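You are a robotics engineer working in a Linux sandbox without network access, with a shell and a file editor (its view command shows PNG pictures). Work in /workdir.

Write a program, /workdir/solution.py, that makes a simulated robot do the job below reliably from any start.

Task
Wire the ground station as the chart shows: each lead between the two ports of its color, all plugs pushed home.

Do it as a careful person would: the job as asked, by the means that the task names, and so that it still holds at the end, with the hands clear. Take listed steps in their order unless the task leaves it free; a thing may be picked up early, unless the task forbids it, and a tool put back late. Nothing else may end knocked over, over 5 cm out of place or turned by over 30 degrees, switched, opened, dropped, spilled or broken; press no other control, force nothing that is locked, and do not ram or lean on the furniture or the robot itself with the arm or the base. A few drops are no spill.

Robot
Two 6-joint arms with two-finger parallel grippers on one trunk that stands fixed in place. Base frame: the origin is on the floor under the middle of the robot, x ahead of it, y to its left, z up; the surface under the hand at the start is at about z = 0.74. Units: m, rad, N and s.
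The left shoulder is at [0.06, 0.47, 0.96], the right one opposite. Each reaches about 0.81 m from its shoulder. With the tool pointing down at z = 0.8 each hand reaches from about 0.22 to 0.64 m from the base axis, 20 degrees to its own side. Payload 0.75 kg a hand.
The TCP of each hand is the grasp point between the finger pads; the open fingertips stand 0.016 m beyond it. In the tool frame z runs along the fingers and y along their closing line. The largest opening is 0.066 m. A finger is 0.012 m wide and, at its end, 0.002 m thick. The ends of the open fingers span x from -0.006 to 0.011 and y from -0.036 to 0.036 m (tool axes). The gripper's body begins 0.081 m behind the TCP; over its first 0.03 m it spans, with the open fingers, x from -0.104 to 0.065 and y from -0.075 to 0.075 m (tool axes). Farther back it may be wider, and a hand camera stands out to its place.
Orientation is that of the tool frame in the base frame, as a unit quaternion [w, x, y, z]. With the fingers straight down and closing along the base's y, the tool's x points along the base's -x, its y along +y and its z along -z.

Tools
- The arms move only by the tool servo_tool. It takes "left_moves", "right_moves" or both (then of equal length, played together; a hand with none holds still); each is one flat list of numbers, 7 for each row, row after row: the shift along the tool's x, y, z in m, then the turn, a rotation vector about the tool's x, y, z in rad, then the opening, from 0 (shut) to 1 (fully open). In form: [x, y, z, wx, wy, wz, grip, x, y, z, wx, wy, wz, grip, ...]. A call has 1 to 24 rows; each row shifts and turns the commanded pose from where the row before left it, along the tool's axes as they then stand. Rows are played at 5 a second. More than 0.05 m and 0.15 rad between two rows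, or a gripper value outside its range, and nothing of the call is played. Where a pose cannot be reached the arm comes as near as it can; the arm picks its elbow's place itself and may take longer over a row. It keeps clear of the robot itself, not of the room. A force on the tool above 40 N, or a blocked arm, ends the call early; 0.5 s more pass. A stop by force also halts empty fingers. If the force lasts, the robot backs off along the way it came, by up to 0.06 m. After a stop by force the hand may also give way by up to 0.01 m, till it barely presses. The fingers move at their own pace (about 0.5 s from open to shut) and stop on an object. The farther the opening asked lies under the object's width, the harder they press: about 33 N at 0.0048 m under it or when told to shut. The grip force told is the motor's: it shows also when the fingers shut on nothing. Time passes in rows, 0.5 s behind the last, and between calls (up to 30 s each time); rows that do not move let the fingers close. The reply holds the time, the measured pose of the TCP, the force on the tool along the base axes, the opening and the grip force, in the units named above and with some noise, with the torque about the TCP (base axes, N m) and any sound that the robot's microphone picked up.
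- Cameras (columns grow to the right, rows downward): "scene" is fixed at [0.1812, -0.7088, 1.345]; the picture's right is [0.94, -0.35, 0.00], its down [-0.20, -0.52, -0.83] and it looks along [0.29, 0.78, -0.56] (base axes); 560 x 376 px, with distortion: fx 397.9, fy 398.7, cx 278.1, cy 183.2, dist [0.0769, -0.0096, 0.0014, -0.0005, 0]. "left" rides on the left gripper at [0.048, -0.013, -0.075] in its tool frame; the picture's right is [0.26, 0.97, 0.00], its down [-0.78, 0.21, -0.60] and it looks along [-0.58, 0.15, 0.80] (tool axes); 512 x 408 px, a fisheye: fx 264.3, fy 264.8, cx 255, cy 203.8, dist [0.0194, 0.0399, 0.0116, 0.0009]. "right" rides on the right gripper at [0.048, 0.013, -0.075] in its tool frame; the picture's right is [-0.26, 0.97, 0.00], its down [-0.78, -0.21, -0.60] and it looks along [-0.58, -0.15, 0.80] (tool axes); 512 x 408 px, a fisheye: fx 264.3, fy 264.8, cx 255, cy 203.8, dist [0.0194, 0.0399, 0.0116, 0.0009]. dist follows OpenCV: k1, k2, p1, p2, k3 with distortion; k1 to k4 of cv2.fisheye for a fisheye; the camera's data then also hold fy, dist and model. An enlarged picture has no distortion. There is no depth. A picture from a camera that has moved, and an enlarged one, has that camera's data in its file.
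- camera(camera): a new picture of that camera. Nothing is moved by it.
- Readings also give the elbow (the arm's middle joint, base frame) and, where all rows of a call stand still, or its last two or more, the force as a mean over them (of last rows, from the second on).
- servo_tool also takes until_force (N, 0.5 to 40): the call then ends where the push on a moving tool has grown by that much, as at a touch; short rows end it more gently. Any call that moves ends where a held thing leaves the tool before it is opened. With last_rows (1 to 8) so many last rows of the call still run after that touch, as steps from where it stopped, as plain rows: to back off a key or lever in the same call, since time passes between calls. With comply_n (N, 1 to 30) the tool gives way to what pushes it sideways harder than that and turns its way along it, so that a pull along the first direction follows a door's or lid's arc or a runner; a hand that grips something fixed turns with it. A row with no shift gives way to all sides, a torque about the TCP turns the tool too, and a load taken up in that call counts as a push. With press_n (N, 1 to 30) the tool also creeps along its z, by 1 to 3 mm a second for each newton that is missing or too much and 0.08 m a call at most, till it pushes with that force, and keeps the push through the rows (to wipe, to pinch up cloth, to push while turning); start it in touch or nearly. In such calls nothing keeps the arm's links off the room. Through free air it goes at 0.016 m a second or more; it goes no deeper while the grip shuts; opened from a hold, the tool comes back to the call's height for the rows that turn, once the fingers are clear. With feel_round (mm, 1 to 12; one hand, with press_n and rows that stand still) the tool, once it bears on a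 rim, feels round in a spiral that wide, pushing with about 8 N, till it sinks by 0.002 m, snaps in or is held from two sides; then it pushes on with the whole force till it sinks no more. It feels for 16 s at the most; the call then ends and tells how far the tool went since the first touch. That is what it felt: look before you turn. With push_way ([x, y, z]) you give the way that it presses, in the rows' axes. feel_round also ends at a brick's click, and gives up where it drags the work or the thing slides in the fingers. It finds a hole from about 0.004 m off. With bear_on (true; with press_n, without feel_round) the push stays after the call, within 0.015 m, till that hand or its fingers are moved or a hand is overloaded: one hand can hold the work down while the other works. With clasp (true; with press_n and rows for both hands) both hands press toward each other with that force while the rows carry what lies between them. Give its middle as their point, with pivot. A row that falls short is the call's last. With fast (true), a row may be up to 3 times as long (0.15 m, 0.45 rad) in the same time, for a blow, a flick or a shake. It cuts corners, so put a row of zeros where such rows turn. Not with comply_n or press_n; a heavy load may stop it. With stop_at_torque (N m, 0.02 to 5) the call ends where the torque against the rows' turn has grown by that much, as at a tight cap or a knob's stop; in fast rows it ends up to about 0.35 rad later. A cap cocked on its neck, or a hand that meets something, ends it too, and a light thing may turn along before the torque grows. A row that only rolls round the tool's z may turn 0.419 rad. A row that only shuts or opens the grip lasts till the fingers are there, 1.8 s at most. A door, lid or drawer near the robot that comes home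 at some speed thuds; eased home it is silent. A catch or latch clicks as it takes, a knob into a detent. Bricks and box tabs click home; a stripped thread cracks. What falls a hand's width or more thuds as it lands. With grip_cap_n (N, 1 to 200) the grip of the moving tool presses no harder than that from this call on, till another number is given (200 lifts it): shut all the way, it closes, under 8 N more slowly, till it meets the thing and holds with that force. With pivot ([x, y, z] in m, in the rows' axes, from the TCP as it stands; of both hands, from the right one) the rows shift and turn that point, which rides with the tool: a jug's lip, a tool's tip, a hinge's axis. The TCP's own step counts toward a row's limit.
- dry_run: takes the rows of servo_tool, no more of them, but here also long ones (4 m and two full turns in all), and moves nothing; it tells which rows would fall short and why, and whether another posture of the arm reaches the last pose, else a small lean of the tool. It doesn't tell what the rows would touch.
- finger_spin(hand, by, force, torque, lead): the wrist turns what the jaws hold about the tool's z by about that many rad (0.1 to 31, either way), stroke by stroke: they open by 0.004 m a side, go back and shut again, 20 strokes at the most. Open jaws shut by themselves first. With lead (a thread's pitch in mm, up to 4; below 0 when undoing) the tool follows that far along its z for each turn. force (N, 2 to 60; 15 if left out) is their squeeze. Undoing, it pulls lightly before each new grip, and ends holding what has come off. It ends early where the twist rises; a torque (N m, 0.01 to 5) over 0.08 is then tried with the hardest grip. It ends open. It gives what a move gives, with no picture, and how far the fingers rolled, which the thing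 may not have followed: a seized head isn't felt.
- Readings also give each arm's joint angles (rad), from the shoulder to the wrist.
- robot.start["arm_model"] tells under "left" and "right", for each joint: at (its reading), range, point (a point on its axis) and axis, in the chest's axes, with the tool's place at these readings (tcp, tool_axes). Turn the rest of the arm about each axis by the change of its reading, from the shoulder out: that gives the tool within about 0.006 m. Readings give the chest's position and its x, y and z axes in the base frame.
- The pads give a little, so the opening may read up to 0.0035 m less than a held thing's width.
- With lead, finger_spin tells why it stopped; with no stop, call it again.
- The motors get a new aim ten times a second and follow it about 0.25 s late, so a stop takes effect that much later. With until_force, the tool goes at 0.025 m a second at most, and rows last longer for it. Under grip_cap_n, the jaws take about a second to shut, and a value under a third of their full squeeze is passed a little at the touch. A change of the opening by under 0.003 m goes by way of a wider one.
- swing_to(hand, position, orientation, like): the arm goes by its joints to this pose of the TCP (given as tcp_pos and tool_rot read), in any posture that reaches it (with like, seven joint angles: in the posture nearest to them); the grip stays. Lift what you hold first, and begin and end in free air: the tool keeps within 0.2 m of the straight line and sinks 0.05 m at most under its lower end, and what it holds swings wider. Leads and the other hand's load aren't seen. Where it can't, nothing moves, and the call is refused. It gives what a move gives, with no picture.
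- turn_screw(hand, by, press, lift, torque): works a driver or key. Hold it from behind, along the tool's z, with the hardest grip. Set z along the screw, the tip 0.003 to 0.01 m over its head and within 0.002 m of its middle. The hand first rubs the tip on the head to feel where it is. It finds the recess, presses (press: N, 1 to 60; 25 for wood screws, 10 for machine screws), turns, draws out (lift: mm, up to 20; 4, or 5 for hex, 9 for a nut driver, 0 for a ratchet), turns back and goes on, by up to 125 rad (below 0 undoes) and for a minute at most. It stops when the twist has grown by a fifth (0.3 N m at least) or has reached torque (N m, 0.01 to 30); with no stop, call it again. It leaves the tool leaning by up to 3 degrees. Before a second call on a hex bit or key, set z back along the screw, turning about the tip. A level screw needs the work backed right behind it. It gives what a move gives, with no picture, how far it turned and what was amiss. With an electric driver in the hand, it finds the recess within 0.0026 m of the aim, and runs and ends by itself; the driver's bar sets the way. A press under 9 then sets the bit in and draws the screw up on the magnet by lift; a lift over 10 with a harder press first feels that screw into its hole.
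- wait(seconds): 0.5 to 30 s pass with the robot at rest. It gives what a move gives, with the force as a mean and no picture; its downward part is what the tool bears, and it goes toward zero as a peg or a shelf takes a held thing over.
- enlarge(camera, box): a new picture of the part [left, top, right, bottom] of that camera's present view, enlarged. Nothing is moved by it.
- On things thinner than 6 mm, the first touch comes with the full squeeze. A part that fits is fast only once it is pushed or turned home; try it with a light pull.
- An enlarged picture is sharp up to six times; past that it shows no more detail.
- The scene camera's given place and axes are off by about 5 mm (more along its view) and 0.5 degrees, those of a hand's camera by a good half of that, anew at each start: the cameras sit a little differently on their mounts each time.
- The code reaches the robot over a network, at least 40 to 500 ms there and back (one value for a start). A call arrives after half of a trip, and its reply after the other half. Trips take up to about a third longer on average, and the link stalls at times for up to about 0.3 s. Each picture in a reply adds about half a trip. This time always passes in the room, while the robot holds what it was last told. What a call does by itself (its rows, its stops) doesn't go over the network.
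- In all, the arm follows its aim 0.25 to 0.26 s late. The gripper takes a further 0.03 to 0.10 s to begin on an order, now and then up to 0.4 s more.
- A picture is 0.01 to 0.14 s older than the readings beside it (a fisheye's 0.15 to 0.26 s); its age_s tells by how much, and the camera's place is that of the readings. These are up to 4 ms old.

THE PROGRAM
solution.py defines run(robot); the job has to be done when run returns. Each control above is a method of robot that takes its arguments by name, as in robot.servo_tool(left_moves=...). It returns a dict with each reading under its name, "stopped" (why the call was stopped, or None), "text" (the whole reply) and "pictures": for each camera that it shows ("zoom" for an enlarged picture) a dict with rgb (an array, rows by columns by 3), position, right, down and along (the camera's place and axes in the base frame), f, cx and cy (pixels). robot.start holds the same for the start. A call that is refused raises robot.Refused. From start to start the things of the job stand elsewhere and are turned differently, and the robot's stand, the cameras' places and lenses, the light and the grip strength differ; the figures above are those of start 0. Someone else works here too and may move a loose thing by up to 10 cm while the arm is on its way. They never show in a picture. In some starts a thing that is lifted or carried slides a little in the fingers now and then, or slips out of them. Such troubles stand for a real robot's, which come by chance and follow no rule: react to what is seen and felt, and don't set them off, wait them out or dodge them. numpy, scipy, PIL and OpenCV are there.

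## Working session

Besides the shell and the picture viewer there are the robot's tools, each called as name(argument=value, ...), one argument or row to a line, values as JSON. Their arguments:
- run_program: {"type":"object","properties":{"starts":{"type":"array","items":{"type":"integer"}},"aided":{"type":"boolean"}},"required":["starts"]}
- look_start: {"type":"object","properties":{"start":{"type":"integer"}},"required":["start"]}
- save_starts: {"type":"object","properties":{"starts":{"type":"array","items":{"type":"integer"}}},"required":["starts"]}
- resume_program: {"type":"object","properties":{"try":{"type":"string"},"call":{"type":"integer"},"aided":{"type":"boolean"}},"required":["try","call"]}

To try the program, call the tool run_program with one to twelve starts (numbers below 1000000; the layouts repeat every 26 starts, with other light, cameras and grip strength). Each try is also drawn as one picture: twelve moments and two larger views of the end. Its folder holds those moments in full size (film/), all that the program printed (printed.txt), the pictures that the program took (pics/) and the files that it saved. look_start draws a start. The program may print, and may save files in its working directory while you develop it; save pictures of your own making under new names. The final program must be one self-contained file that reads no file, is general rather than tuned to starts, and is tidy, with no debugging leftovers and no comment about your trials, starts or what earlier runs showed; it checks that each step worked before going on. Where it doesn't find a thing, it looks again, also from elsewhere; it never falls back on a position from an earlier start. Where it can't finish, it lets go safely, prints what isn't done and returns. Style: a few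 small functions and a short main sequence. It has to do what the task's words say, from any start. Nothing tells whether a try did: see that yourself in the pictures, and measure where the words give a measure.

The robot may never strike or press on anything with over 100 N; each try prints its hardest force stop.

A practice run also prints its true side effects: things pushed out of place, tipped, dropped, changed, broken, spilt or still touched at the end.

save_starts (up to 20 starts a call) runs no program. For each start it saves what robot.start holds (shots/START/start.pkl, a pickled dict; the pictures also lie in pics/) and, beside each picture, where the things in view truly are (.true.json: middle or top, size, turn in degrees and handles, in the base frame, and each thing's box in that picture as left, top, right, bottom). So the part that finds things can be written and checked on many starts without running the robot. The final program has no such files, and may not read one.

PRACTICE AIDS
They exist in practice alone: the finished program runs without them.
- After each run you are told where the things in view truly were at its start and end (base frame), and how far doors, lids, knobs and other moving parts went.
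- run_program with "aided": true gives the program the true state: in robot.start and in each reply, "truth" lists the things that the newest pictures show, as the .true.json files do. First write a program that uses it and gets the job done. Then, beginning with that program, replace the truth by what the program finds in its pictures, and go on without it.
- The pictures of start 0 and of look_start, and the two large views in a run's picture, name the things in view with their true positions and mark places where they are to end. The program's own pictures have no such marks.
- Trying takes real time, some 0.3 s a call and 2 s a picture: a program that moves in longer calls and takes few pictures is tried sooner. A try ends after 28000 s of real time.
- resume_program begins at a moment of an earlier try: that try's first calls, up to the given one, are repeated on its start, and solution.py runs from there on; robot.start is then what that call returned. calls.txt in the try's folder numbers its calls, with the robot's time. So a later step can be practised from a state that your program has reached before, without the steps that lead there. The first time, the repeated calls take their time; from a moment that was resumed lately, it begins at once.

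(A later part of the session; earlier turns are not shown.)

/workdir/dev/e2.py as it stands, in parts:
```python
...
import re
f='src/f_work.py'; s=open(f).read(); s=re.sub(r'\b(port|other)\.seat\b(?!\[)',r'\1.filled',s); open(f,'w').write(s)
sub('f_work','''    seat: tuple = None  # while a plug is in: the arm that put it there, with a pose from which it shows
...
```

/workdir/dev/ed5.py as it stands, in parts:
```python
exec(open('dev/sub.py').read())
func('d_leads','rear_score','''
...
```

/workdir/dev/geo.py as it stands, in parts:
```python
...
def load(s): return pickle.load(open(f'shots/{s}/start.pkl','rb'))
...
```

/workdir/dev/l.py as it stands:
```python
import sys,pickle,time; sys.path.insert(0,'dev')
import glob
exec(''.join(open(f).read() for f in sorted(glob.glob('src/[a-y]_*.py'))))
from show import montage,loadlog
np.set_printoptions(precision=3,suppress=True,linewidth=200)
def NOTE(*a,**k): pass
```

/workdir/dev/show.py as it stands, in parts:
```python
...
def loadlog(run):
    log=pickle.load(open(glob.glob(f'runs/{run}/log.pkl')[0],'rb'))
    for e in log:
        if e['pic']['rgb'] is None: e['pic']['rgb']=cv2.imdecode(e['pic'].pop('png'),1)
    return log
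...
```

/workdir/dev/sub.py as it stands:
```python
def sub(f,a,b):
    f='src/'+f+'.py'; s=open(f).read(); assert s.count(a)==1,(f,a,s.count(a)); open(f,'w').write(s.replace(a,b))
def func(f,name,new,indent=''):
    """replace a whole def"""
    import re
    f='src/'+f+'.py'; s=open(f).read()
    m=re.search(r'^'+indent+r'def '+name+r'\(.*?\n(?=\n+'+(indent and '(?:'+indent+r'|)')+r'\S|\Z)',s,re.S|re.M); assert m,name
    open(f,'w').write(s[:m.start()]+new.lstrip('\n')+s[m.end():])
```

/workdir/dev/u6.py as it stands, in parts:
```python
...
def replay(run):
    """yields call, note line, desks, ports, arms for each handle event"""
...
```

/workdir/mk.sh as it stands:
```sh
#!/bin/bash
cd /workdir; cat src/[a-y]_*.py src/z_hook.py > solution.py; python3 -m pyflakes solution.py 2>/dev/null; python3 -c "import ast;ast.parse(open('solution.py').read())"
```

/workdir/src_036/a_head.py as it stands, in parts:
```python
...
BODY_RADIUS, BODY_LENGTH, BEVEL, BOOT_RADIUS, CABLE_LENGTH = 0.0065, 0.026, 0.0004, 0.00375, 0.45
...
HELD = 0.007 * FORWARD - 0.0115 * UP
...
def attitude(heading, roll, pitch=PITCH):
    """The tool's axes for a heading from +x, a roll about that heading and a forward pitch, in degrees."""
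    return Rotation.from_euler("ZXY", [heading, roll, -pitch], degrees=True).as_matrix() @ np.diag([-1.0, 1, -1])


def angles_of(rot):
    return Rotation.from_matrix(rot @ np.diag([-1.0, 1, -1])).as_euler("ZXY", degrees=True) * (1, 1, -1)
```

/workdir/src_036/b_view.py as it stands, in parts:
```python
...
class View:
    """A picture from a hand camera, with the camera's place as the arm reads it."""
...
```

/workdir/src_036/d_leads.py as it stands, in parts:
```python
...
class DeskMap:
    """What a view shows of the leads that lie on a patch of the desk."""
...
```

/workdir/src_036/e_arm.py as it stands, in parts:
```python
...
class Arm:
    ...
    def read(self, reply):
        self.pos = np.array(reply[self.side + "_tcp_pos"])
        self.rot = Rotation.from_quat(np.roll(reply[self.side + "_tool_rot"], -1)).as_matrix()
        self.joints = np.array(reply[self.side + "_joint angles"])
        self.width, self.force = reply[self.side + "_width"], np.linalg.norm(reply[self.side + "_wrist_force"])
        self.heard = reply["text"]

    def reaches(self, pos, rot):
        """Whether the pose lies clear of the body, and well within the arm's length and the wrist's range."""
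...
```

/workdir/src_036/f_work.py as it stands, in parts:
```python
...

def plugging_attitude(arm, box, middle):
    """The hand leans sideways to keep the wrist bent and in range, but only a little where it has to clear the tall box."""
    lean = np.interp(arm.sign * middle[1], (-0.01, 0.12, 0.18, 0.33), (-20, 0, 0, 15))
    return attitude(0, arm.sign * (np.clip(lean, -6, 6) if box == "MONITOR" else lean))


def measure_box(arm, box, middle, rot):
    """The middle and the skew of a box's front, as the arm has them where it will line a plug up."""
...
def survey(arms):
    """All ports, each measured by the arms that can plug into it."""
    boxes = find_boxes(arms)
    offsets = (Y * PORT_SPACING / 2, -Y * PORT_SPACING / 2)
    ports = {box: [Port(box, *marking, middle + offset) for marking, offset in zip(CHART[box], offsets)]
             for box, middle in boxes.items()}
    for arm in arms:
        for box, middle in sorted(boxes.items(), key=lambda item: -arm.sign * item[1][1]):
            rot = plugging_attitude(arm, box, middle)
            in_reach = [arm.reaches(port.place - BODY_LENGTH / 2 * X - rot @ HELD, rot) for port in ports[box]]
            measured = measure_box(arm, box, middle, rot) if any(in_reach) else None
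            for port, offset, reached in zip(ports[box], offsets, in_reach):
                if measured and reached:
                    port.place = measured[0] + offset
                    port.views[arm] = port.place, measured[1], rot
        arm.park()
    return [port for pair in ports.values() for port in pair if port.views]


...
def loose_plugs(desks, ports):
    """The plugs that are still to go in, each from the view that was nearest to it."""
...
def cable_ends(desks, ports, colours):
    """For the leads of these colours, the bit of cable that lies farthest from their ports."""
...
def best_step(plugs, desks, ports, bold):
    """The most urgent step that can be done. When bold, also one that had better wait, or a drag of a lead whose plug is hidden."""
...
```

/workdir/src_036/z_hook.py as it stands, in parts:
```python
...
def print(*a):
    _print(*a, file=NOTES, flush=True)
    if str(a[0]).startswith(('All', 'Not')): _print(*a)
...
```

```bash
cd /workdir && python3 - <<'EOF'
exec(open('dev/sub.py').read())
func('src/f_work.py','plugging_attitude','''def plugging_attitude(arm, middle, box, label=None):
    """The hand leans sideways to keep the wrist bent and in range, but only a little at the tall box or toward it."""
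    roll = arm.sign * np.interp(arm.sign * middle[1], (-0.01, 0.12, 0.18, 0.33), (-20, 0, 0, 15))
    return attitude(0, np.clip(roll, -6 if box == "MONITOR" else -20, 8 if (box, label) == ("RECORDER", "OUT") else 20))
''','')
sub('src/f_work.py','''            rot = plugging_attitude(arm, box, middle)
            in_reach = [arm.reaches(port.place - BODY_LENGTH / 2 * X - rot @ HELD, rot) for port in ports[box]]
            measured = measure_box(arm, box, middle, rot) if any(in_reach) else None
            for port, offset, reached in zip(ports[box], offsets, in_reach):
''','''            rots = [plugging_attitude(arm, middle, box, port.label) for port in ports[box]]
            in_reach = [arm.reaches(port.place - BODY_LENGTH / 2 * X - rot @ HELD, rot) for port, rot in zip(ports[box], rots)]
            measured = measure_box(arm, box, middle, plugging_attitude(arm, middle, box)) if any(in_reach) else None
            for port, offset, rot, reached in zip(ports[box], offsets, rots, in_reach):
''')
EOF
sed -n '/^def plugging_attitude/,/^def measure_box/p' src/f_work.py; cat dev/y2.py; cat dev/u6.py | head -40; grep -n "handle colour=blue\|tug\|dragged\|plugs seen" runs/036_start1042/notes.txt | cut -c1-170 | head -70
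```

```text
def plugging_attitude(arm, box, middle):
    """The hand leans sideways to keep the wrist bent and in range, but only a little where it has to clear the tall box."""
    lean = np.interp(arm.sign * middle[1], (-0.01, 0.12, 0.18, 0.33), (-20, 0, 0, 15))
    return attitude(0, arm.sign * (np.clip(lean, -6, 6) if box == "MONITOR" else lean))


def measure_box(arm, box, middle, rot):
# replay: what would the new planner do at each logged round
exec(open('dev/u6.py').read().split("def work")[0])
def work(run):
    out=[run]
    for call,l,D,ports,arms in replay(run):
        import time; t=time.time()
        s=best_step(loose_plugs(D,ports),D,ports,False)
        w=l.split()
        out.append(f"  {call} old {w[2][7:]} {w[6][5:]} | "+('none' if not s else f"{s.port.box}{s.port.label} {s.arm.side} {s.spot.centre[:2].round(3)}"+('' if s.end is None else f" DRAG h={angles_of(s.rot)[0]:.0f} room={s.spot.room} -> {s.end[:2].round(2)}"))+f" {time.time()-t:.1f}s")
    return out
if __name__=='__main__':
    with Pool(2) as p:
        for o in p.imap(work,sys.argv[1:]): print('\n'.join(o))
exec(open('dev/t1.py').read().split("if __name__")[0])
import glob,os,re
from multiprocessing import Pool
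def replay(run):
    """yields call, note line, desks, ports, arms for each handle event"""
    s=int(run.split('start')[1]); arms,ports,T,off=setup(s%26); log=loadlog(run)
    f=f'runs/{run}/notes.txt' if os.path.exists(f'runs/{run}/notes.txt') else f'runs/{run}/printed.txt'
    lines=open(f).read().split('\n')
    for l in lines:
        m=re.search(r' box box=(\w+) arm=(\w+) score=\S+ seen=\[(.*?)\]',l)
        if m:
            c=np.array([float(x) for x in m[3].split()])
            for p,d in zip([p for p in ports if p.box==m[1]],(0.03,-0.03)): p.place=np.array([c[0],c[1]+d,0.78])
    for p in ports:
        p.views={}
        for arm in arms:
            rot = plugging_attitude(arm, p.box, p.place)
            if arm.reaches(p.place - BODY_LENGTH / 2 * X - rot @ HELD, rot): p.views[arm]=(p.place,np.eye(3),rot)
    for l in lines:
        w=l.split()
        if len(w)>2 and w[1]=='seated':
            [p for p in ports if 'port='+p.box+p.label==w[2]][0].filled='None' not in l
        if len(w)>2 and w[1]=='handle':
            call=int(w[0]); D={a:[] for a in arms}
            for e in log:
                if e['tag']=='look_over' and call-26<=e['call']<=call:
                    D[arms[e['side']=='right']].append(DeskMap(View(e['pic'],e['balance'],e['shift']),np.array([ports[0].place[0]-0.17,e['pos'][1]]),(0.21,0.24)))
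            yield call,l,D,ports,arms
def work(run):
    out=[]
    for call,l,D,ports,arms in replay(run):
        for pl in loose_plugs(D,ports):
            port=port_for(pl,ports); n=pinned_length(pl,port,ports)
            if n:
                d=plan_tug(D,pl,port,ports) if 'port='+port.box+port.label in l else 0
                out.append(f"{run} {call} {pl.colour} {pl.centre} {port.box}{port.label} {n:.3f} {d and (d[0].side,d[1].centre,angles_of(d[2]),d[3])}")
    return out
if __name__=='__main__':
    with Pool(2) as p:
        for o in p.imap(work,[os.path.basename(r) for r in sorted(glob.glob('runs/02[12]_*'))]):
10: 101 plugs seen=8 free=8
36: 177 plugs seen=7 free=7
39: 177 tug arm=left at=[0.444 -0.055 0.746] angles=[-73.9 0.0 30.0] end=[0.390 0.040 0.747] room=26.00
46: 202 dragged w=2.20 room=26.00
50: 240 plugs seen=7 free=7
76: 319 plugs seen=6 free=6
77: 319 handle colour=blue at=[0.321 -0.114 0.746] port=MONITORDC arm=right bold=False crowded=False pinned=0.00 near=
102: 399 plugs seen=4 free=5
104: 423 plugs seen=4 free=5
106: 447 plugs seen=4 free=5
135: 528 plugs seen=4 free=4
136: 528 handle colour=blue at=[0.413 0.267 0.746] port=POWERB arm=left bold=False crowded=True pinned=0.00 near=yellow,red
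138: 528 tug arm=right at=[0.389 0.019 0.746] angles=[-22.4 0.0 30.0] end=[0.330 -0.080 0.746] room=26.00
142: 550 dragged w=2.00 room=26.00
155: 606 plugs seen=4 free=4
156: 606 handle colour=blue at=[0.375 0.171 0.746] port=POWERB arm=left bold=False crowded=False pinned=0.00 near=yellow,green
178: 684 plugs seen=4 free=4
179: 684 handle colour=blue at=[0.375 0.179 0.747] port=POWERB arm=left bold=False crowded=True pinned=0.00 near=yellow,red,green
181: 684 tug arm=right at=[0.307 0.016 0.746] angles=[-36.1 0.0 30.0] end=[0.300 -0.040 0.747] room=26.00
185: 704 dragged w=2.20 room=26.00
198: 760 plugs seen=4 free=4
199: 760 handle colour=blue at=[0.362 0.124 0.746] port=POWERB arm=left bold=False crowded=False pinned=0.00 near=yellow,green
219: 836 plugs seen=4 free=4
220: 836 handle colour=blue at=[0.346 0.116 0.746] port=POWERB arm=left bold=False crowded=True pinned=0.00 near=yellow,red,green
222: 836 tug arm=left at=[0.284 0.042 0.746] angles=[-140.9 0.0 30.0] end=[0.330 -0.040 0.746] room=26.00
229: 859 dragged w=1.80 room=26.00
242: 916 plugs seen=4 free=4
268: 992 plugs seen=3 free=3
328:1131 plugs seen=2 free=2
329:1131 handle colour=blue at=[0.295 0.175 0.746] port=POWERB arm=None bold=False crowded=False pinned=0.00 near=
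331:1131 tug arm=right at=[0.399 0.087 0.746] angles=[99.0 0.0 30.0] end=[0.300 -0.040 0.746] room=26.00
356:1218 plugs seen=2 free=2
359:1218 tug arm=right at=[0.339 0.064 0.746] angles=[100.9 0.0 30.0] end=[0.300 -0.000 0.746] room=26.00
366:1241 dragged w=2.20 room=26.00
385:1307 plugs seen=2 free=2
413:1396 plugs seen=2 free=2
416:1396 tug arm=right at=[0.324 0.010 0.746] angles=[73.2 0.0 30.0] end=[0.330 -0.200 0.746] room=26.00
423:1420 dragged w=2.20 room=26.00
442:1486 plugs seen=1 free=2
444:1510 plugs seen=1 free=2
446:1534 plugs seen=1 free=2
523:1721 plugs seen=1 free=2
526:1745 plugs seen=1 free=2
529:1769 plugs seen=1 free=2
532:1769 tug arm=right at=[0.383 -0.074 0.746] angles=[9.7 0.0 30.0] end=[0.330 -0.120 0.747] room=26.00
537:1790 dragged w=2.40 room=26.00
556:1856 plugs seen=1 free=2
558:1880 plugs seen=1 free=2
560:1904 plugs seen=1 free=2
637:2099 plugs seen=1 free=2
639:2123 plugs seen=1 free=2
641:2147 plugs seen=1 free=2
716:2339 plugs seen=1 free=2
719:2363 plugs seen=1 free=2
722:2387 plugs seen=1 free=2
725:2387 tug arm=right at=[0.359 -0.072 0.746] angles=[17.4 0.0 30.0] end=[0.300 -0.080 0.747] room=26.00
731:2411 dragged w=2.80 room=26.00
750:2477 plugs seen=1 free=2
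752:2501 plugs seen=1 free=2
754:2525 plugs seen=1 free=2
833:2720 plugs seen=1 free=2
835:2744 plugs seen=1 free=2
837:2768 plugs seen=1 free=2
914:2961 plugs seen=1 free=2
917:2985 plugs seen=1 free=2
920:3009 plugs seen=1 free=2
923:3009 tug arm=right at=[0.342 -0.088 0.746] angles=[-108.4 0.0 30.0] end=[0.360 -0.240 0.747] room=26.00
928:3031 dragged w=2.00 room=26.00
947:3097 plugs seen=1 free=2
949:3121 plugs seen=1 free=2Traceback (most recent call last):
  File "<stdin>", line 2, in <module>
  File "<string>", line 6, in func
FileNotFoundError: [Errno 2] No such file or directory: 'src/src/f_work.py.py'
```

```bash
cd /workdir && cat dev/sub.py; python3 - <<'EOF'
exec(open('dev/sub.py').read())
func('f_work','plugging_attitude','''def plugging_attitude(arm, middle, box, label=None):
    """The hand leans sideways to keep the wrist bent and in range, but only a little at the tall box or toward it."""
    roll = arm.sign * np.interp(arm.sign * middle[1], (-0.01, 0.12, 0.18, 0.33), (-20, 0, 0, 15))
    return attitude(0, np.clip(roll, -6 if box == "MONITOR" else -20, 8 if (box, label) == ("RECORDER", "OUT") else 20))
''','')
sub('f_work','''            rot = plugging_attitude(arm, box, middle)
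            in_reach = [arm.reaches(port.place - BODY_LENGTH / 2 * X - rot @ HELD, rot) for port in ports[box]]
            measured = measure_box(arm, box, middle, rot) if any(in_reach) else None
            for port, offset, reached in zip(ports[box], offsets, in_reach):
''','''            rots = [plugging_attitude(arm, middle, box, port.label) for port in ports[box]]
            in_reach = [arm.reaches(port.place - BODY_LENGTH / 2 * X - rot @ HELD, rot) for port, rot in zip(ports[box], rots)]
            measured = measure_box(arm, box, middle, plugging_attitude(arm, middle, box)) if any(in_reach) else None
            for port, offset, rot, reached in zip(ports[box], offsets, rots, in_reach):
''')
EOF
sed -i 's/plugging_attitude(arm, p.box, p.place)/plugging_attitude(arm, p.place, p.box, p.label)/' dev/*.py
sed -n '/^def plugging_attitude/,/^def measure_box/p' src/f_work.py; python3 dev/w1.py 036_start1042 100 1550 4 400
```

```text
def sub(f,a,b):
    f='src/'+f+'.py'; s=open(f).read(); assert s.count(a)==1,(f,a,s.count(a)); open(f,'w').write(s.replace(a,b))
def func(f,name,new,indent=''):
    """replace a whole def"""
    import re
    f='src/'+f+'.py'; s=open(f).read()
    m=re.search(r'^'+indent+r'def '+name+r'\(.*?\n(?=\n+'+(indent and '(?:'+indent+r'|)')+r'\S|\Z)',s,re.S|re.M); assert m,name
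    open(f,'w').write(s[:m.start()]+new.lstrip('\n')+s[m.end():])
def plugging_attitude(arm, middle, box, label=None):
    """The hand leans sideways to keep the wrist bent and in range, but only a little at the tall box or toward it."""
    roll = arm.sign * np.interp(arm.sign * middle[1], (-0.01, 0.12, 0.18, 0.33), (-20, 0, 0, 15))
    return attitude(0, np.clip(roll, -6 if box == "MONITOR" else -20, 8 if (box, label) == ("RECORDER", "OUT") else 20))


def measure_box(arm, box, middle, rot):
```

View /workdir/v/g.png

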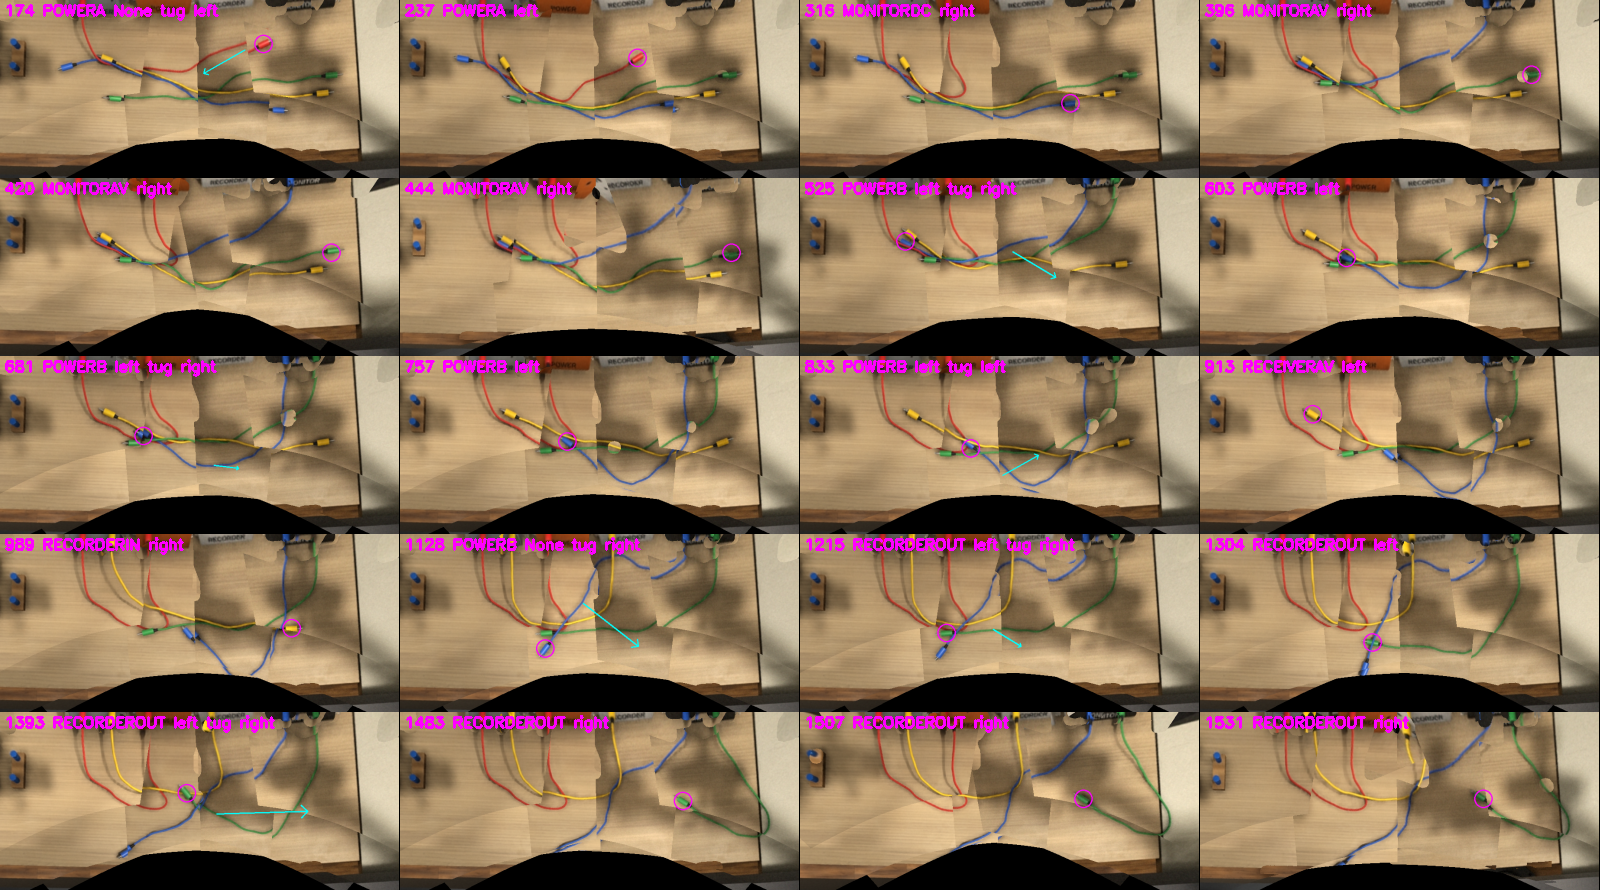

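```bash
cd /workdir && cat > dev/b3.py <<'EOF'
exec(open('dev/u6.py').read().split("def work")[0])
import time
run='036_start1042'; log=loadlog(run)
for call,l,D,ports,arms in replay(run):
    if call in (1534,1904,2147):
        D={a:[] for a in arms}
        for e in log:
            if e['tag']=='look_over' and call-75<=e['call']<=call:
                D[arms[e['side']=='right']].append(DeskMap(View(e['pic'],e['balance'],e['shift']),np.array([ports[0].place[0]-0.17,e['pos'][1]]),(0.21,0.24)))
        g=[p for p in ports if p.box=='RECORDER' and p.label=='OUT'][0]; g.filled=True
        pl=loose_plugs(D,ports); print(call,[(p.colour,p.centre) for p in pl], [len(d) for d in D.values()])
        print([(b.colour,b.centre) for b in cable_ends(D,ports,['blue'])])
        s=best_step(pl,D,ports,True)
        print('none' if not s else f"{s.port.box}{s.port.label} {s.arm.side} {s.spot.centre[:2].round(3)}"+('' if s.end is None else f" DRAG h={angles_of(s.rot)[0]:.0f} room={s.spot.room} -> {s.end[:2].round(2)}"))
        g.filled=False
EOF
python3 dev/b3.py
```

```text
Traceback (most recent call last):
  File "/workdir/dev/b3.py", line 4, in <module>
    for call,l,D,ports,arms in replay(run):
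                               ~~~~~~^^^^^
  File "<string>", line 6, in replay
  File "<string>", line 17, in setup
  File "<string>", line 570, in plugging_attitude
ValueError: could not convert string to float: 'E'
```

```bash
cd /workdir && grep -n "plugging_attitude" dev/*.py; sed -i 's/plugging_attitude(arm, *box, *middle)/plugging_attitude(arm, middle, box)/; s/plugging_attitude(arm, *p.box, *\([a-z.]*\))/plugging_attitude(arm, \1, p.box)/' dev/*.py; grep -n "plugging_attitude" dev/t1.py
```

```text
dev/e3.py:3:''','''            rot = plugging_attitude(arm, box, middle)
dev/e3.py:5:sub('f_work','''def measure_box(''','''def plugging_attitude(arm, box, middle):
dev/t1.py:17:                rot = plugging_attitude(arm, box, np.array([0.53, y+off, 0.78]))
dev/u6.py:17:            rot = plugging_attitude(arm, p.place, p.box, p.label)
17:                rot = plugging_attitude(arm, box, np.array([0.53, y+off, 0.78]))
```

```bash
cd /workdir && sed -i 's/plugging_attitude(arm, box, np.array(\[0.53, y+off, 0.78\]))/plugging_attitude(arm, np.array([0.53, y+off, 0.78]), box)/' dev/t1.py; python3 dev/b3.py
```

```text
1534 [] [9, 9]
[('blue', array([0.229, 0.165, 0.746]))]
POWERB left [0.253 0.124] DRAG h=101 room=0.026 -> [0.33 0.16]
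1904 [] [9, 9]
[('blue', array([0.211, 0.183, 0.746]))]
POWERB left [0.258 0.124] DRAG h=-98 room=0.026 -> [0.33 0.12]
2147 [] [9, 9]
[('blue', array([0.227, 0.161, 0.746]))]
POWERB left [0.255 0.124] DRAG h=94 room=0.026 -> [0.3  0.08]
```

```bash
cd /workdir && ./mk.sh && python3 -c "
import json,glob
for s in range(26):
    for f in glob.glob(f'shots/{s}/pics/*.true.json'):
        d=json.load(open(f)); d=d if isinstance(d,list) else d['things']
        p=[t for t in d if t['name']=='peg block']
        if p: print(s, round(p[0]['centre'][1]-0.415,3), end=' | '); break
"; python3 -m pyflakes solution.py 2>&1 | head; ls runs | sed 's/.*start//' | sort -n | uniq | awk '{c[$1%26]++} END{for(i=0;i<26;i++) printf "%d:%d ", i, c[i]}'
```

```text
0 0.0 | 1 0.0 | 3 0.05 | 4 0.0 | 5 0.0 | 6 0.05 | 7 0.0 | 8 0.0 | 9 0.0 | 11 0.0 | 12 0.0 | 13 -0.05 | 14 -0.1 | 15 0.05 | 16 0.1 | 17 0.0 | 18 -0.1 | 19 0.0 | 20 0.1 | 21 0.0 | 24 0.0 | 25 0.05 | 
python3.13: No module named pyflakes
0:6 1:3 2:3 3:3 4:3 5:4 6:6 7:7 8:4 9:4 10:4 11:3 12:6 13:4 14:5 15:3 16:3 17:3 18:3 19:2 20:2 21:2 22:5 23:4 24:2 25:3 
```

run_program(
  starts=[1042,178,1059,1060,1061,1064,1065,1068,1069,1072,1081,1082],
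  aided=true,
)

```text
start 1042: the program ran to its end; ended at 1269 s after 1267 calls; force stops 0; side effects: none; picture: runs/038_start1042/film.png
truly, at the start (base frame, m): red lead middle [0.405, 0.127, 0.743]; red plug middle [0.343, 0.366, 0.746], turned -170.0 degrees; red plug middle [0.467, -0.112, 0.746], turned -166.0 degrees; blue lead middle [0.349, 0.118, 0.744]; blue plug middle [0.392, 0.361, 0.746], turned 175.0 degrees; blue plug middle [0.304, -0.124, 0.746], turned 172.0 degrees; yellow lead middle [0.357, 0.024, 0.744]; yellow plug middle [0.402, 0.269, 0.746], turned 170.0 degrees; yellow plug middle [0.332, -0.224, 0.746], turned -179.0 degrees; green lead middle [0.355, -0.002, 0.743]; green plug middle [0.334, 0.244, 0.746], turned 175.0 degrees; green plug middle [0.375, -0.247, 0.746], turned 180.0 degrees; blue stick end middle [0.395, 0.465, 0.759], turned -90.0 degrees; wiring chart middle [0.707, -0.015, 0.923], turned -92.0 degrees; blue stick end middle [0.445, 0.465, 0.759], turned -90.0 degrees; peg block middle [0.42, 0.465, 0.747], turned -90.0 degrees
truly, at the end (base frame, m): red lead middle [0.403, 0.218, 0.754]; red plug middle [0.516, 0.32, 0.78], turned 91.0 degrees; red plug middle [0.517, 0.165, 0.78], turned -92.0 degrees; blue lead middle [0.403, -0.021, 0.755]; blue plug middle [0.517, 0.105, 0.78], turned 89.0 degrees; blue plug middle [0.517, -0.159, 0.78], turned -88.0 degrees; yellow lead middle [0.399, 0.131, 0.76]; yellow plug middle [0.519, 0.26, 0.78], turned 91.0 degrees; yellow plug middle [0.519, 0.01, 0.78], turned -80.0 degrees; green lead middle [0.391, -0.134, 0.761]; green plug middle [0.519, -0.05, 0.78], turned 90.0 degrees; green plug middle [0.519, -0.22, 0.78], turned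 -90.0 degrees; blue stick end middle [0.395, 0.465, 0.759], turned -90.0 degrees; peg block middle [0.42, 0.465, 0.747], turned -90.0 degrees; blue stick end middle [0.445, 0.465, 0.759], turned -90.0 degrees; stick gimbal middle [0.38, 0.535, 0.762], turned -90.0 degrees
All eight plugs are home.

start 178: the program ran to its end; ended at 2013 s after 1671 calls; force stops 0; side effects: none; picture: runs/038_start178/film.png
truly, at the start (base frame, m): red lead middle [0.426, -0.017, 0.744]; red plug middle [0.488, 0.221, 0.746], turned 168.0 degrees; red plug middle [0.381, -0.257, 0.746], turned 175.0 degrees; blue lead middle [0.35, 0.108, 0.743]; blue plug middle [0.301, 0.349, 0.746], turned -172.0 degrees; blue plug middle [0.389, -0.134, 0.746], turned -174.0 degrees; yellow lead middle [0.437, 0.013, 0.743]; yellow plug middle [0.439, 0.262, 0.746], turned 177.0 degrees; yellow plug middle [0.443, -0.233, 0.746], turned 178.0 degrees; green lead middle [0.331, 0.175, 0.743]; green plug middle [0.331, 0.423, 0.746], turned -178.0 degrees; green plug middle [0.344, -0.073, 0.746], turned -172.0 degrees; blue stick end middle [0.395, 0.465, 0.759], turned -90.0 degrees; blue stick end middle [0.445, 0.465, 0.759], turned -90.0 degrees; peg block middle [0.42, 0.465, 0.747], turned -90.0 degrees; stick gimbal middle [0.38, 0.535, 0.762], turned -90.0 degrees
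truly, at the end (base frame, m): red lead middle [0.392, 0.229, 0.758]; red plug middle [0.517, 0.32, 0.78], turned 87.0 degrees; red plug middle [0.517, 0.165, 0.78], turned -91.0 degrees; blue lead middle [0.404, -0.027, 0.757]; blue plug middle [0.517, 0.105, 0.78], turned 91.0 degrees; blue plug middle [0.517, -0.16, 0.78], turned -90.0 degrees; yellow lead middle [0.406, 0.129, 0.756]; yellow plug middle [0.519, 0.26, 0.78], turned 93.0 degrees; yellow plug middle [0.519, 0.01, 0.78], turned -90.0 degrees; green lead middle [0.404, -0.103, 0.76]; green plug middle [0.517, -0.049, 0.78], turned 88.0 degrees; green plug middle [0.519, -0.22, 0.78], turned -90.0 degrees; blue stick end middle [0.395, 0.465, 0.759], turned -90.0 degrees; peg block middle [0.42, 0.465, 0.747], turned -90.0 degrees; blue stick end middle [0.445, 0.465, 0.759], turned -90.0 degrees; stick gimbal middle [0.38, 0.535, 0.762], turned -90.0 degrees
All eight plugs are home.

start 1059: the program ran to its end; ended at 990 s after 852 calls; force stops 0; side effects: none; picture: runs/038_start1059/film.png
truly, at the start (base frame, m): red lead middle [0.452, 0.066, 0.743]; red plug middle [0.418, 0.311, 0.746], turned -172.0 degrees; red plug middle [0.487, -0.179, 0.746], turned -172.0 degrees; blue lead middle [0.325, 0.032, 0.743]; blue plug middle [0.295, 0.274, 0.746], turned -170.0 degrees; blue plug middle [0.332, -0.212, 0.746], turned -175.0 degrees; yellow lead middle [0.384, 0.081, 0.743]; yellow plug middle [0.335, 0.327, 0.746], turned -169.0 degrees; yellow plug middle [0.43, -0.164, 0.746], turned -169.0 degrees; green lead middle [0.331, 0.008, 0.744]; green plug middle [0.261, 0.244, 0.746], turned -169.0 degrees; green plug middle [0.378, -0.232, 0.746], turned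 179.0 degrees; blue stick end middle [0.395, 0.415, 0.759], turned -90.0 degrees; blue stick end middle [0.445, 0.415, 0.759], turned -90.0 degrees; peg block middle [0.42, 0.415, 0.747], turned -90.0 degrees; wiring chart middle [0.71, 0.072, 0.923], turned -97.0 degrees
truly, at the end (base frame, m): red lead middle [0.398, 0.168, 0.758]; red plug middle [0.517, 0.27, 0.78], turned 89.0 degrees; red plug middle [0.517, 0.115, 0.78], turned -91.0 degrees; blue lead middle [0.405, -0.079, 0.757]; blue plug middle [0.517, 0.055, 0.78], turned 89.0 degrees; blue plug middle [0.517, -0.21, 0.78], turned -91.0 degrees; yellow lead middle [0.399, 0.086, 0.758]; yellow plug middle [0.519, 0.21, 0.78], turned 90.0 degrees; yellow plug middle [0.519, -0.04, 0.78], turned -89.0 degrees; green lead middle [0.446, -0.187, 0.771]; green plug middle [0.519, -0.1, 0.78], turned 91.0 degrees; green plug middle [0.519, -0.27, 0.78], turned -89.0 degrees; blue stick end middle [0.395, 0.415, 0.759], turned -90.0 degrees; peg block middle [0.42, 0.415, 0.747], turned -90.0 degrees; blue stick end middle [0.445, 0.415, 0.759], turned -90.0 degrees; stick gimbal middle [0.465, 0.485, 0.762], turned -90.0 degrees
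All eight plugs are home.

start 1060: the program ran to its end; ended at 1206 s after 891 calls; force stops 0; side effects: none; picture: runs/038_start1060/film.png
truly, at the start (base frame, m): red lead middle [0.494, 0.183, 0.743]; red plug middle [0.515, 0.43, 0.746], turned 175.0 degrees; red plug middle [0.473, -0.064, 0.746], turned 175.0 degrees; blue lead middle [0.338, 0.115, 0.743]; blue plug middle [0.33, 0.362, 0.746], turned -178.0 degrees; blue plug middle [0.348, -0.133, 0.746], turned -178.0 degrees; yellow lead middle [0.423, 0.14, 0.743]; yellow plug middle [0.455, 0.388, 0.746], turned 172.0 degrees; yellow plug middle [0.389, -0.108, 0.746], turned 172.0 degrees; green lead middle [0.268, 0.103, 0.743]; green plug middle [0.245, 0.352, 0.746], turned -175.0 degrees; green plug middle [0.291, -0.146, 0.746], turned -175.0 degrees; blue stick end middle [0.395, 0.515, 0.759], turned -90.0 degrees; blue stick end middle [0.445, 0.515, 0.759], turned -90.0 degrees; peg block middle [0.42, 0.515, 0.747], turned -90.0 degrees; stick gimbal middle [0.38, 0.585, 0.762], turned -90.0 degrees
truly, at the end (base frame, m): red lead middle [0.392, 0.279, 0.759]; red plug middle [0.517, 0.37, 0.78], turned 88.0 degrees; red plug middle [0.517, 0.215, 0.779], turned -85.0 degrees; blue lead middle [0.405, 0.022, 0.757]; blue plug middle [0.517, 0.155, 0.78], turned 90.0 degrees; yellow lead middle [0.4, 0.184, 0.756]; yellow plug middle [0.519, 0.31, 0.78], turned 90.0 degrees; yellow plug middle [0.519, 0.06, 0.78], turned -91.0 degrees; green lead middle [0.392, -0.083, 0.759]; green plug middle [0.519, 0.0, 0.78], turned 90.0 degrees; green plug middle [0.519, -0.17, 0.78], turned -89.0 degrees; wire guard middle [0.363, -0.6, 0.833], turned -90.0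 degrees; cracked propeller middle [0.363, -0.6, 0.806], turned -90.0 degrees
All eight plugs are home.

start 1061: the program ran to its end; ended at 1283 s after 964 calls; force stops 0; side effects: none; picture: runs/038_start1061/film.png
truly, at the start (base frame, m): red lead middle [0.435, 0.065, 0.744]; red plug middle [0.406, 0.31, 0.746], turned -173.0 degrees; red plug middle [0.463, -0.18, 0.746], turned -173.0 degrees; blue lead middle [0.306, 0.011, 0.743]; blue plug middle [0.304, 0.259, 0.746], turned -179.0 degrees; blue plug middle [0.31, -0.236, 0.746], turned -179.0 degrees; yellow lead middle [0.453, -0.001, 0.743]; yellow plug middle [0.513, 0.24, 0.746], turned 170.0 degrees; yellow plug middle [0.402, -0.244, 0.746], turned 180.0 degrees; green lead middle [0.255, 0.035, 0.743]; green plug middle [0.235, 0.284, 0.746], turned -175.0 degrees; green plug middle [0.275, -0.214, 0.746], turned -175.0 degrees; blue stick end middle [0.395, 0.415, 0.759], turned -90.0 degrees; blue stick end middle [0.445, 0.415, 0.759], turned -90.0 degrees; peg block middle [0.42, 0.415, 0.747], turned -90.0 degrees; stick gimbal middle [0.38, 0.485, 0.762], turned -90.0 degrees
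truly, at the end (base frame, m): red lead middle [0.405, 0.159, 0.763]; red plug middle [0.517, 0.27, 0.78], turned 90.0 degrees; red plug middle [0.517, 0.115, 0.78], turned -90.0 degrees; blue lead middle [0.405, -0.079, 0.756]; blue plug middle [0.517, 0.055, 0.78], turned 92.0 degrees; blue plug middle [0.517, -0.21, 0.78], turned -89.0 degrees; yellow lead middle [0.404, 0.084, 0.759]; yellow plug middle [0.519, 0.21, 0.78], turned -89.0 degrees; yellow plug middle [0.519, -0.04, 0.78], turned 91.0 degrees; green lead middle [0.392, -0.184, 0.758]; green plug middle [0.519, -0.1, 0.78], turned 90.0 degrees; green plug middle [0.519, -0.27, 0.78], turned -89.0 degrees; blue stick end middle [0.395, 0.415, 0.759], turned -90.0 degrees; peg block middle [0.42, 0.415, 0.747], turned -90.0 degrees; blue stick end middle [0.445, 0.415, 0.759], turned -90.0 degrees; stick gimbal middle [0.38, 0.485, 0.762], turned -90.0 degrees
All eight plugs are home.

start 1064: the program ran to its end; ended at 1437 s after 1394 calls; force stops 0; side effects: none; picture: runs/038_start1064/film.png
truly, at the start (base frame, m): red lead middle [0.35, 0.098, 0.743]; red plug middle [0.303, 0.341, 0.746], turned -169.0 degrees; red plug middle [0.396, -0.146, 0.746], turned -169.0 degrees; blue lead middle [0.301, -0.065, 0.743]; blue plug middle [0.325, 0.181, 0.746], turned 175.0 degrees; blue plug middle [0.28, -0.312, 0.746], turned 175.0 degrees; yellow lead middle [0.473, 0.05, 0.743]; yellow plug middle [0.495, 0.299, 0.746], turned 175.0 degrees; yellow plug middle [0.448, -0.198, 0.746], turned 175.0 degrees; green lead middle [0.245, 0.007, 0.743]; green plug middle [0.247, 0.257, 0.746], turned 180.0 degrees; green plug middle [0.243, -0.243, 0.746], turned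 180.0 degrees; wiring chart middle [0.698, 0.05, 0.923], turned -92.0 degrees; blue stick end middle [0.395, 0.415, 0.759], turned -90.0 degrees; blue stick end middle [0.445, 0.415, 0.759], turned -90.0 degrees; peg block middle [0.42, 0.415, 0.747], turned -90.0 degrees
truly, at the end (base frame, m): red lead middle [0.393, 0.181, 0.758]; red plug middle [0.517, 0.27, 0.78], turned 89.0 degrees; red plug middle [0.517, 0.115, 0.78], turned -91.0 degrees; blue lead middle [0.405, -0.091, 0.761]; blue plug middle [0.517, 0.056, 0.78], turned 91.0 degrees; blue plug middle [0.517, -0.21, 0.78], turned -89.0 degrees; yellow lead middle [0.399, 0.083, 0.758]; yellow plug middle [0.519, 0.21, 0.78], turned 90.0 degrees; yellow plug middle [0.519, -0.04, 0.78], turned -89.0 degrees; green lead middle [0.399, -0.158, 0.759]; green plug middle [0.519, -0.1, 0.78], turned 90.0 degrees; green plug middle [0.519, -0.27, 0.78], turned -89.0 degrees; blue stick end middle [0.395, 0.415, 0.759], turned -90.0 degrees; peg block middle [0.42, 0.415, 0.747], turned -90.0 degrees; blue stick end middle [0.445, 0.415, 0.759], turned -90.0 degrees; stick gimbal middle [0.38, 0.485, 0.762], turned -90.0 degrees
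All eight plugs are home.

start 1065: the program ran to its end; ended at 1008 s after 946 calls; force stops 0; side effects: none; picture: runs/038_start1065/film.png
truly, at the start (base frame, m): red lead middle [0.351, 0.121, 0.743]; red plug middle [0.308, 0.365, 0.746], turned -169.0 degrees; red plug middle [0.398, -0.12, 0.746], turned -174.0 degrees; blue lead middle [0.379, 0.131, 0.744]; blue plug middle [0.44, 0.371, 0.746], turned 168.0 degrees; blue plug middle [0.333, -0.11, 0.746], turned 175.0 degrees; yellow lead middle [0.396, 0.006, 0.743]; yellow plug middle [0.457, 0.246, 0.746], turned 169.0 degrees; yellow plug middle [0.366, -0.239, 0.746], turned -175.0 degrees; green lead middle [0.237, 0.007, 0.743]; green plug middle [0.242, 0.257, 0.746], turned 179.0 degrees; green plug middle [0.233, -0.243, 0.746], turned 179.0 degrees; blue stick end middle [0.445, 0.465, 0.759], turned -90.0 degrees; blue stick end middle [0.395, 0.465, 0.759], turned -90.0 degrees; peg block middle [0.42, 0.465, 0.747], turned -90.0 degrees; stick gimbal middle [0.465, 0.535, 0.762], turned -90.0 degrees
truly, at the end (base frame, m): red lead middle [0.404, 0.214, 0.759]; red plug middle [0.517, 0.32, 0.78], turned 89.0 degrees; red plug middle [0.516, 0.165, 0.781], turned -97.0 degrees; blue lead middle [0.425, 0.007, 0.756]; blue plug middle [0.517, 0.105, 0.78], turned 91.0 degrees; blue plug middle [0.517, -0.16, 0.78], turned -89.0 degrees; yellow lead middle [0.408, 0.139, 0.757]; yellow plug middle [0.519, 0.26, 0.78], turned 91.0 degrees; yellow plug middle [0.519, 0.01, 0.78], turned -90.0 degrees; green lead middle [0.392, -0.134, 0.759]; green plug middle [0.519, -0.05, 0.78], turned 90.0 degrees; green plug middle [0.519, -0.22, 0.78], turned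 -89.0 degrees; blue stick end middle [0.395, 0.465, 0.759], turned -90.0 degrees; peg block middle [0.42, 0.465, 0.747], turned -90.0 degrees; stick gimbal middle [0.38, 0.535, 0.762], turned -90.0 degrees; stick gimbal middle [0.465, 0.535, 0.762], turned -90.0 degrees
All eight plugs are home.

start 1068: the program ran to its end; ended at 1328 s after 1294 calls; force stops 0; side effects: none; picture: runs/038_start1068/film.png
truly, at the start (base frame, m): red lead middle [0.405, 0.127, 0.743]; red plug middle [0.343, 0.366, 0.746], turned -170.0 degrees; red plug middle [0.467, -0.113, 0.746], turned -166.0 degrees; blue lead middle [0.349, 0.118, 0.744]; blue plug middle [0.392, 0.361, 0.746], turned 175.0 degrees; blue plug middle [0.304, -0.124, 0.746], turned 172.0 degrees; yellow lead middle [0.357, 0.024, 0.744]; yellow plug middle [0.403, 0.269, 0.746], turned 170.0 degrees; yellow plug middle [0.332, -0.224, 0.746], turned -179.0 degrees; green lead middle [0.355, -0.002, 0.743]; green plug middle [0.334, 0.244, 0.746], turned 175.0 degrees; green plug middle [0.375, -0.247, 0.746], turned 180.0 degrees; blue stick end middle [0.395, 0.465, 0.759], turned -90.0 degrees; blue stick end middle [0.445, 0.465, 0.759], turned -90.0 degrees; peg block middle [0.42, 0.465, 0.747], turned -90.0 degrees; stick gimbal middle [0.38, 0.535, 0.762], turned -90.0 degrees
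truly, at the end (base frame, m): red lead middle [0.409, 0.207, 0.754]; red plug middle [0.517, 0.32, 0.78], turned 91.0 degrees; red plug middle [0.517, 0.165, 0.78], turned -91.0 degrees; blue lead middle [0.428, -0.03, 0.755]; blue plug middle [0.517, 0.105, 0.78], turned 90.0 degrees; blue plug middle [0.517, -0.16, 0.78], turned -88.0 degrees; yellow lead middle [0.405, 0.123, 0.756]; yellow plug middle [0.519, 0.26, 0.78], turned 91.0 degrees; yellow plug middle [0.519, 0.01, 0.78], turned -124.0 degrees; green lead middle [0.42, -0.089, 0.756]; green plug middle [0.519, -0.05, 0.78], turned 90.0 degrees; green plug middle [0.519, -0.22, 0.78], turned -89.0 degrees; blue stick end middle [0.395, 0.465, 0.759], turned -90.0 degrees; peg block middle [0.42, 0.465, 0.747], turned -90.0 degrees; blue stick end middle [0.445, 0.465, 0.759], turned -90.0 degrees; stick gimbal middle [0.38, 0.535, 0.762], turned -90.0 degrees
All eight plugs are home.

start 1069: the program ran to its end; ended at 1104 s after 928 calls; force stops 0; side effects: none; picture: runs/038_start1069/film.png
truly, at the start (base frame, m): red lead middle [0.407, 0.164, 0.743]; red plug middle [0.45, 0.408, 0.746], turned 170.0 degrees; red plug middle [0.367, -0.08, 0.746], turned 173.0 degrees; blue lead middle [0.358, 0.017, 0.743]; blue plug middle [0.34, 0.264, 0.746], turned -175.0 degrees; blue plug middle [0.379, -0.23, 0.746], turned -175.0 degrees; yellow lead middle [0.461, 0.065, 0.743]; yellow plug middle [0.473, 0.315, 0.746], turned 177.0 degrees; yellow plug middle [0.446, -0.184, 0.746], turned 177.0 degrees; green lead middle [0.302, 0.118, 0.743]; green plug middle [0.315, 0.368, 0.746], turned 177.0 degrees; green plug middle [0.289, -0.132, 0.746], turned 177.0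 degrees; blue stick end middle [0.395, 0.465, 0.759], turned -90.0 degrees; blue stick end middle [0.445, 0.465, 0.759], turned -90.0 degrees; peg block middle [0.42, 0.465, 0.747], turned -90.0 degrees; stick gimbal middle [0.38, 0.535, 0.762], turned -90.0 degrees
truly, at the end (base frame, m): red lead middle [0.392, 0.226, 0.758]; red plug middle [0.516, 0.319, 0.78], turned 93.0 degrees; red plug middle [0.517, 0.165, 0.78], turned -91.0 degrees; blue lead middle [0.404, -0.026, 0.756]; blue plug middle [0.517, 0.105, 0.779], turned 93.0 degrees; blue plug middle [0.517, -0.16, 0.78], turned -88.0 degrees; yellow lead middle [0.402, 0.148, 0.757]; yellow plug middle [0.519, 0.26, 0.78], turned 94.0 degrees; yellow plug middle [0.519, 0.01, 0.78], turned -89.0 degrees; green lead middle [0.392, -0.133, 0.758]; green plug middle [0.519, -0.05, 0.78], turned 88.0 degrees; green plug middle [0.519, -0.22, 0.78], turned -89.0 degrees; blue stick end middle [0.395, 0.465, 0.759], turned -90.0 degrees; peg block middle [0.42, 0.465, 0.747], turned -90.0 degrees; blue stick end middle [0.445, 0.465, 0.759], turned -90.0 degrees; stick gimbal middle [0.38, 0.535, 0.762], turned -90.0 degrees
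All eight plugs are home.

start 1072: the program ran to its end; ended at 1110 s after 1122 calls; force stops 0; side effects: none; picture: runs/038_start1072/film.png
truly, at the start (base frame, m): red lead middle [0.427, 0.108, 0.743]; red plug middle [0.481, 0.35, 0.746], turned 167.0 degrees; red plug middle [0.372, -0.133, 0.746], turned 167.0 degrees; blue lead middle [0.346, 0.107, 0.743]; blue plug middle [0.362, 0.354, 0.746], turned 177.0 degrees; blue plug middle [0.332, -0.14, 0.746], turned 177.0 degrees; yellow lead middle [0.442, -0.004, 0.743]; yellow plug middle [0.498, 0.24, 0.746], turned 167.0 degrees; yellow plug middle [0.384, -0.247, 0.746], turned 167.0 degrees; green lead middle [0.277, 0.079, 0.743]; green plug middle [0.281, 0.329, 0.746], turned 179.0 degrees; green plug middle [0.272, -0.171, 0.746], turned 179.0 degrees
truly, at the end (base frame, m): red lead middle [0.391, 0.234, 0.761]; red plug middle [0.517, 0.32, 0.78], turned -90.0 degrees; red plug middle [0.517, 0.165, 0.78], turned -90.0 degrees; blue lead middle [0.405, -0.025, 0.757]; blue plug middle [0.517, 0.105, 0.78], turned 89.0 degrees; blue plug middle [0.517, -0.16, 0.78], turned -91.0 degrees; yellow lead middle [0.401, 0.139, 0.756]; yellow plug middle [0.519, 0.26, 0.78], turned -90.0 degrees; yellow plug middle [0.519, 0.01, 0.78], turned -89.0 degrees; green lead middle [0.392, -0.134, 0.758]; green plug middle [0.519, -0.05, 0.78], turned 92.0 degrees; green plug middle [0.519, -0.22, 0.78], turned -89.0 degrees; blue stick end middle [0.395, 0.465, 0.759], turned -90.0 degrees; peg block middle [0.42, 0.465, 0.747], turned -90.0 degrees; blue stick end middle [0.445, 0.465, 0.759], turned -90.0 degrees; stick gimbal middle [0.38, 0.535, 0.762], turned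 -90.0 degrees
All eight plugs are home.

start 1081: the program ran to its end; ended at 1033 s after 964 calls; force stops 0; side effects: none; picture: runs/038_start1081/film.png
truly, at the start (base frame, m): red lead middle [0.336, 0.199, 0.743]; red plug middle [0.287, 0.442, 0.746], turned -169.0 degrees; red plug middle [0.385, -0.044, 0.746], turned -169.0 degrees; blue lead middle [0.313, 0.033, 0.743]; blue plug middle [0.306, 0.281, 0.746], turned -178.0 degrees; blue plug middle [0.322, -0.214, 0.746], turned -178.0 degrees; yellow lead middle [0.442, 0.032, 0.743]; yellow plug middle [0.49, 0.277, 0.746], turned 169.0 degrees; yellow plug middle [0.392, -0.213, 0.746], turned 169.0 degrees; green lead middle [0.237, 0.116, 0.743]; green plug middle [0.233, 0.366, 0.746], turned -179.0 degrees; green plug middle [0.24, -0.134, 0.746], turned -179.0 degrees; wiring chart middle [0.711, -0.037, 0.923], turned -97.0 degrees; blue stick end middle [0.395, 0.465, 0.759], turned -90.0 degrees; blue stick end middle [0.445, 0.465, 0.759], turned -90.0 degrees; peg block middle [0.42, 0.465, 0.747], turned -90.0 degrees
truly, at the end (base frame, m): red lead middle [0.4, 0.203, 0.768]; red plug middle [0.517, 0.165, 0.78], turned -88.0 degrees; blue lead middle [0.405, -0.027, 0.757]; blue plug middle [0.517, 0.106, 0.78], turned 88.0 degrees; blue plug middle [0.517, -0.16, 0.78], turned -90.0 degrees; yellow lead middle [0.4, 0.137, 0.757]; yellow plug middle [0.519, 0.26, 0.78], turned 91.0 degrees; yellow plug middle [0.519, 0.01, 0.78], turned -92.0 degrees; green lead middle [0.392, -0.134, 0.758]; green plug middle [0.519, -0.05, 0.78], turned 90.0 degrees; green plug middle [0.519, -0.22, 0.78], turned -89.0 degrees; blue stick end middle [0.395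, 0.465, 0.759], turned -90.0 degrees; peg block middle [0.42, 0.465, 0.747], turned -90.0 degrees; stick gimbal middle [0.38, 0.535, 0.762], turned -90.0 degrees; stick gimbal middle [0.465, 0.535, 0.762], turned -90.0 degrees; wire guard middle [0.363, -0.65, 0.833], turned -90.0 degrees
All eight plugs are home.

start 1082: the program ran to its end; ended at 1117 s after 1035 calls; force stops 0; side effects: none; picture: runs/038_start1082/film.png
truly, at the start (base frame, m): red lead middle [0.35, 0.16, 0.743]; red plug middle [0.333, 0.407, 0.746], turned -176.0 degrees; red plug middle [0.368, -0.087, 0.746], turned -176.0 degrees; blue lead middle [0.328, 0.044, 0.743]; blue plug middle [0.296, 0.29, 0.746], turned -172.0 degrees; blue plug middle [0.363, -0.201, 0.746], turned -172.0 degrees; yellow lead middle [0.414, 0.151, 0.743]; yellow plug middle [0.401, 0.401, 0.746], turned -177.0 degrees; yellow plug middle [0.424, -0.099, 0.746], turned -177.0 degrees; green lead middle [0.271, 0.223, 0.743]; green plug middle [0.281, 0.473, 0.746], turned 178.0 degrees; green plug middle [0.262, -0.027, 0.746], turned 178.0 degrees; blue stick end middle [0.395, 0.515, 0.759], turned -90.0 degrees; blue stick end middle [0.445, 0.515, 0.759], turned -90.0 degrees; peg block middle [0.42, 0.515, 0.747], turned -90.0 degrees
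truly, at the end (base frame, m): red lead middle [0.392, 0.29, 0.758]; red plug middle [0.516, 0.37, 0.78], turned 85.0 degrees; red plug middle [0.517, 0.215, 0.78], turned -88.0 degrees; blue lead middle [0.405, 0.021, 0.757]; blue plug middle [0.517, -0.11, 0.78], turned -88.0 degrees; yellow lead middle [0.4, 0.187, 0.756]; yellow plug middle [0.519, 0.31, 0.78], turned 92.0 degrees; yellow plug middle [0.519, 0.06, 0.78], turned -90.0 degrees; green lead middle [0.392, -0.083, 0.758]; green plug middle [0.519, 0.0, 0.78], turned 90.0 degrees; green plug middle [0.519, -0.17, 0.78], turned -89.0 degrees; blue stick end middle [0.395, 0.515, 0.759], turned -90.0 degrees; wire guard middle [0.363, -0.6, 0.833], turned -90.0 degrees; peg block middle [0.42, 0.515, 0.747], turned -90.0 degrees; blue stick end middle [0.445, 0.515, 0.759], turned -90.0 degrees; cracked propeller middle [0.363, -0.6, 0.806], turned -90.0 degrees
All eight plugs are home.
```

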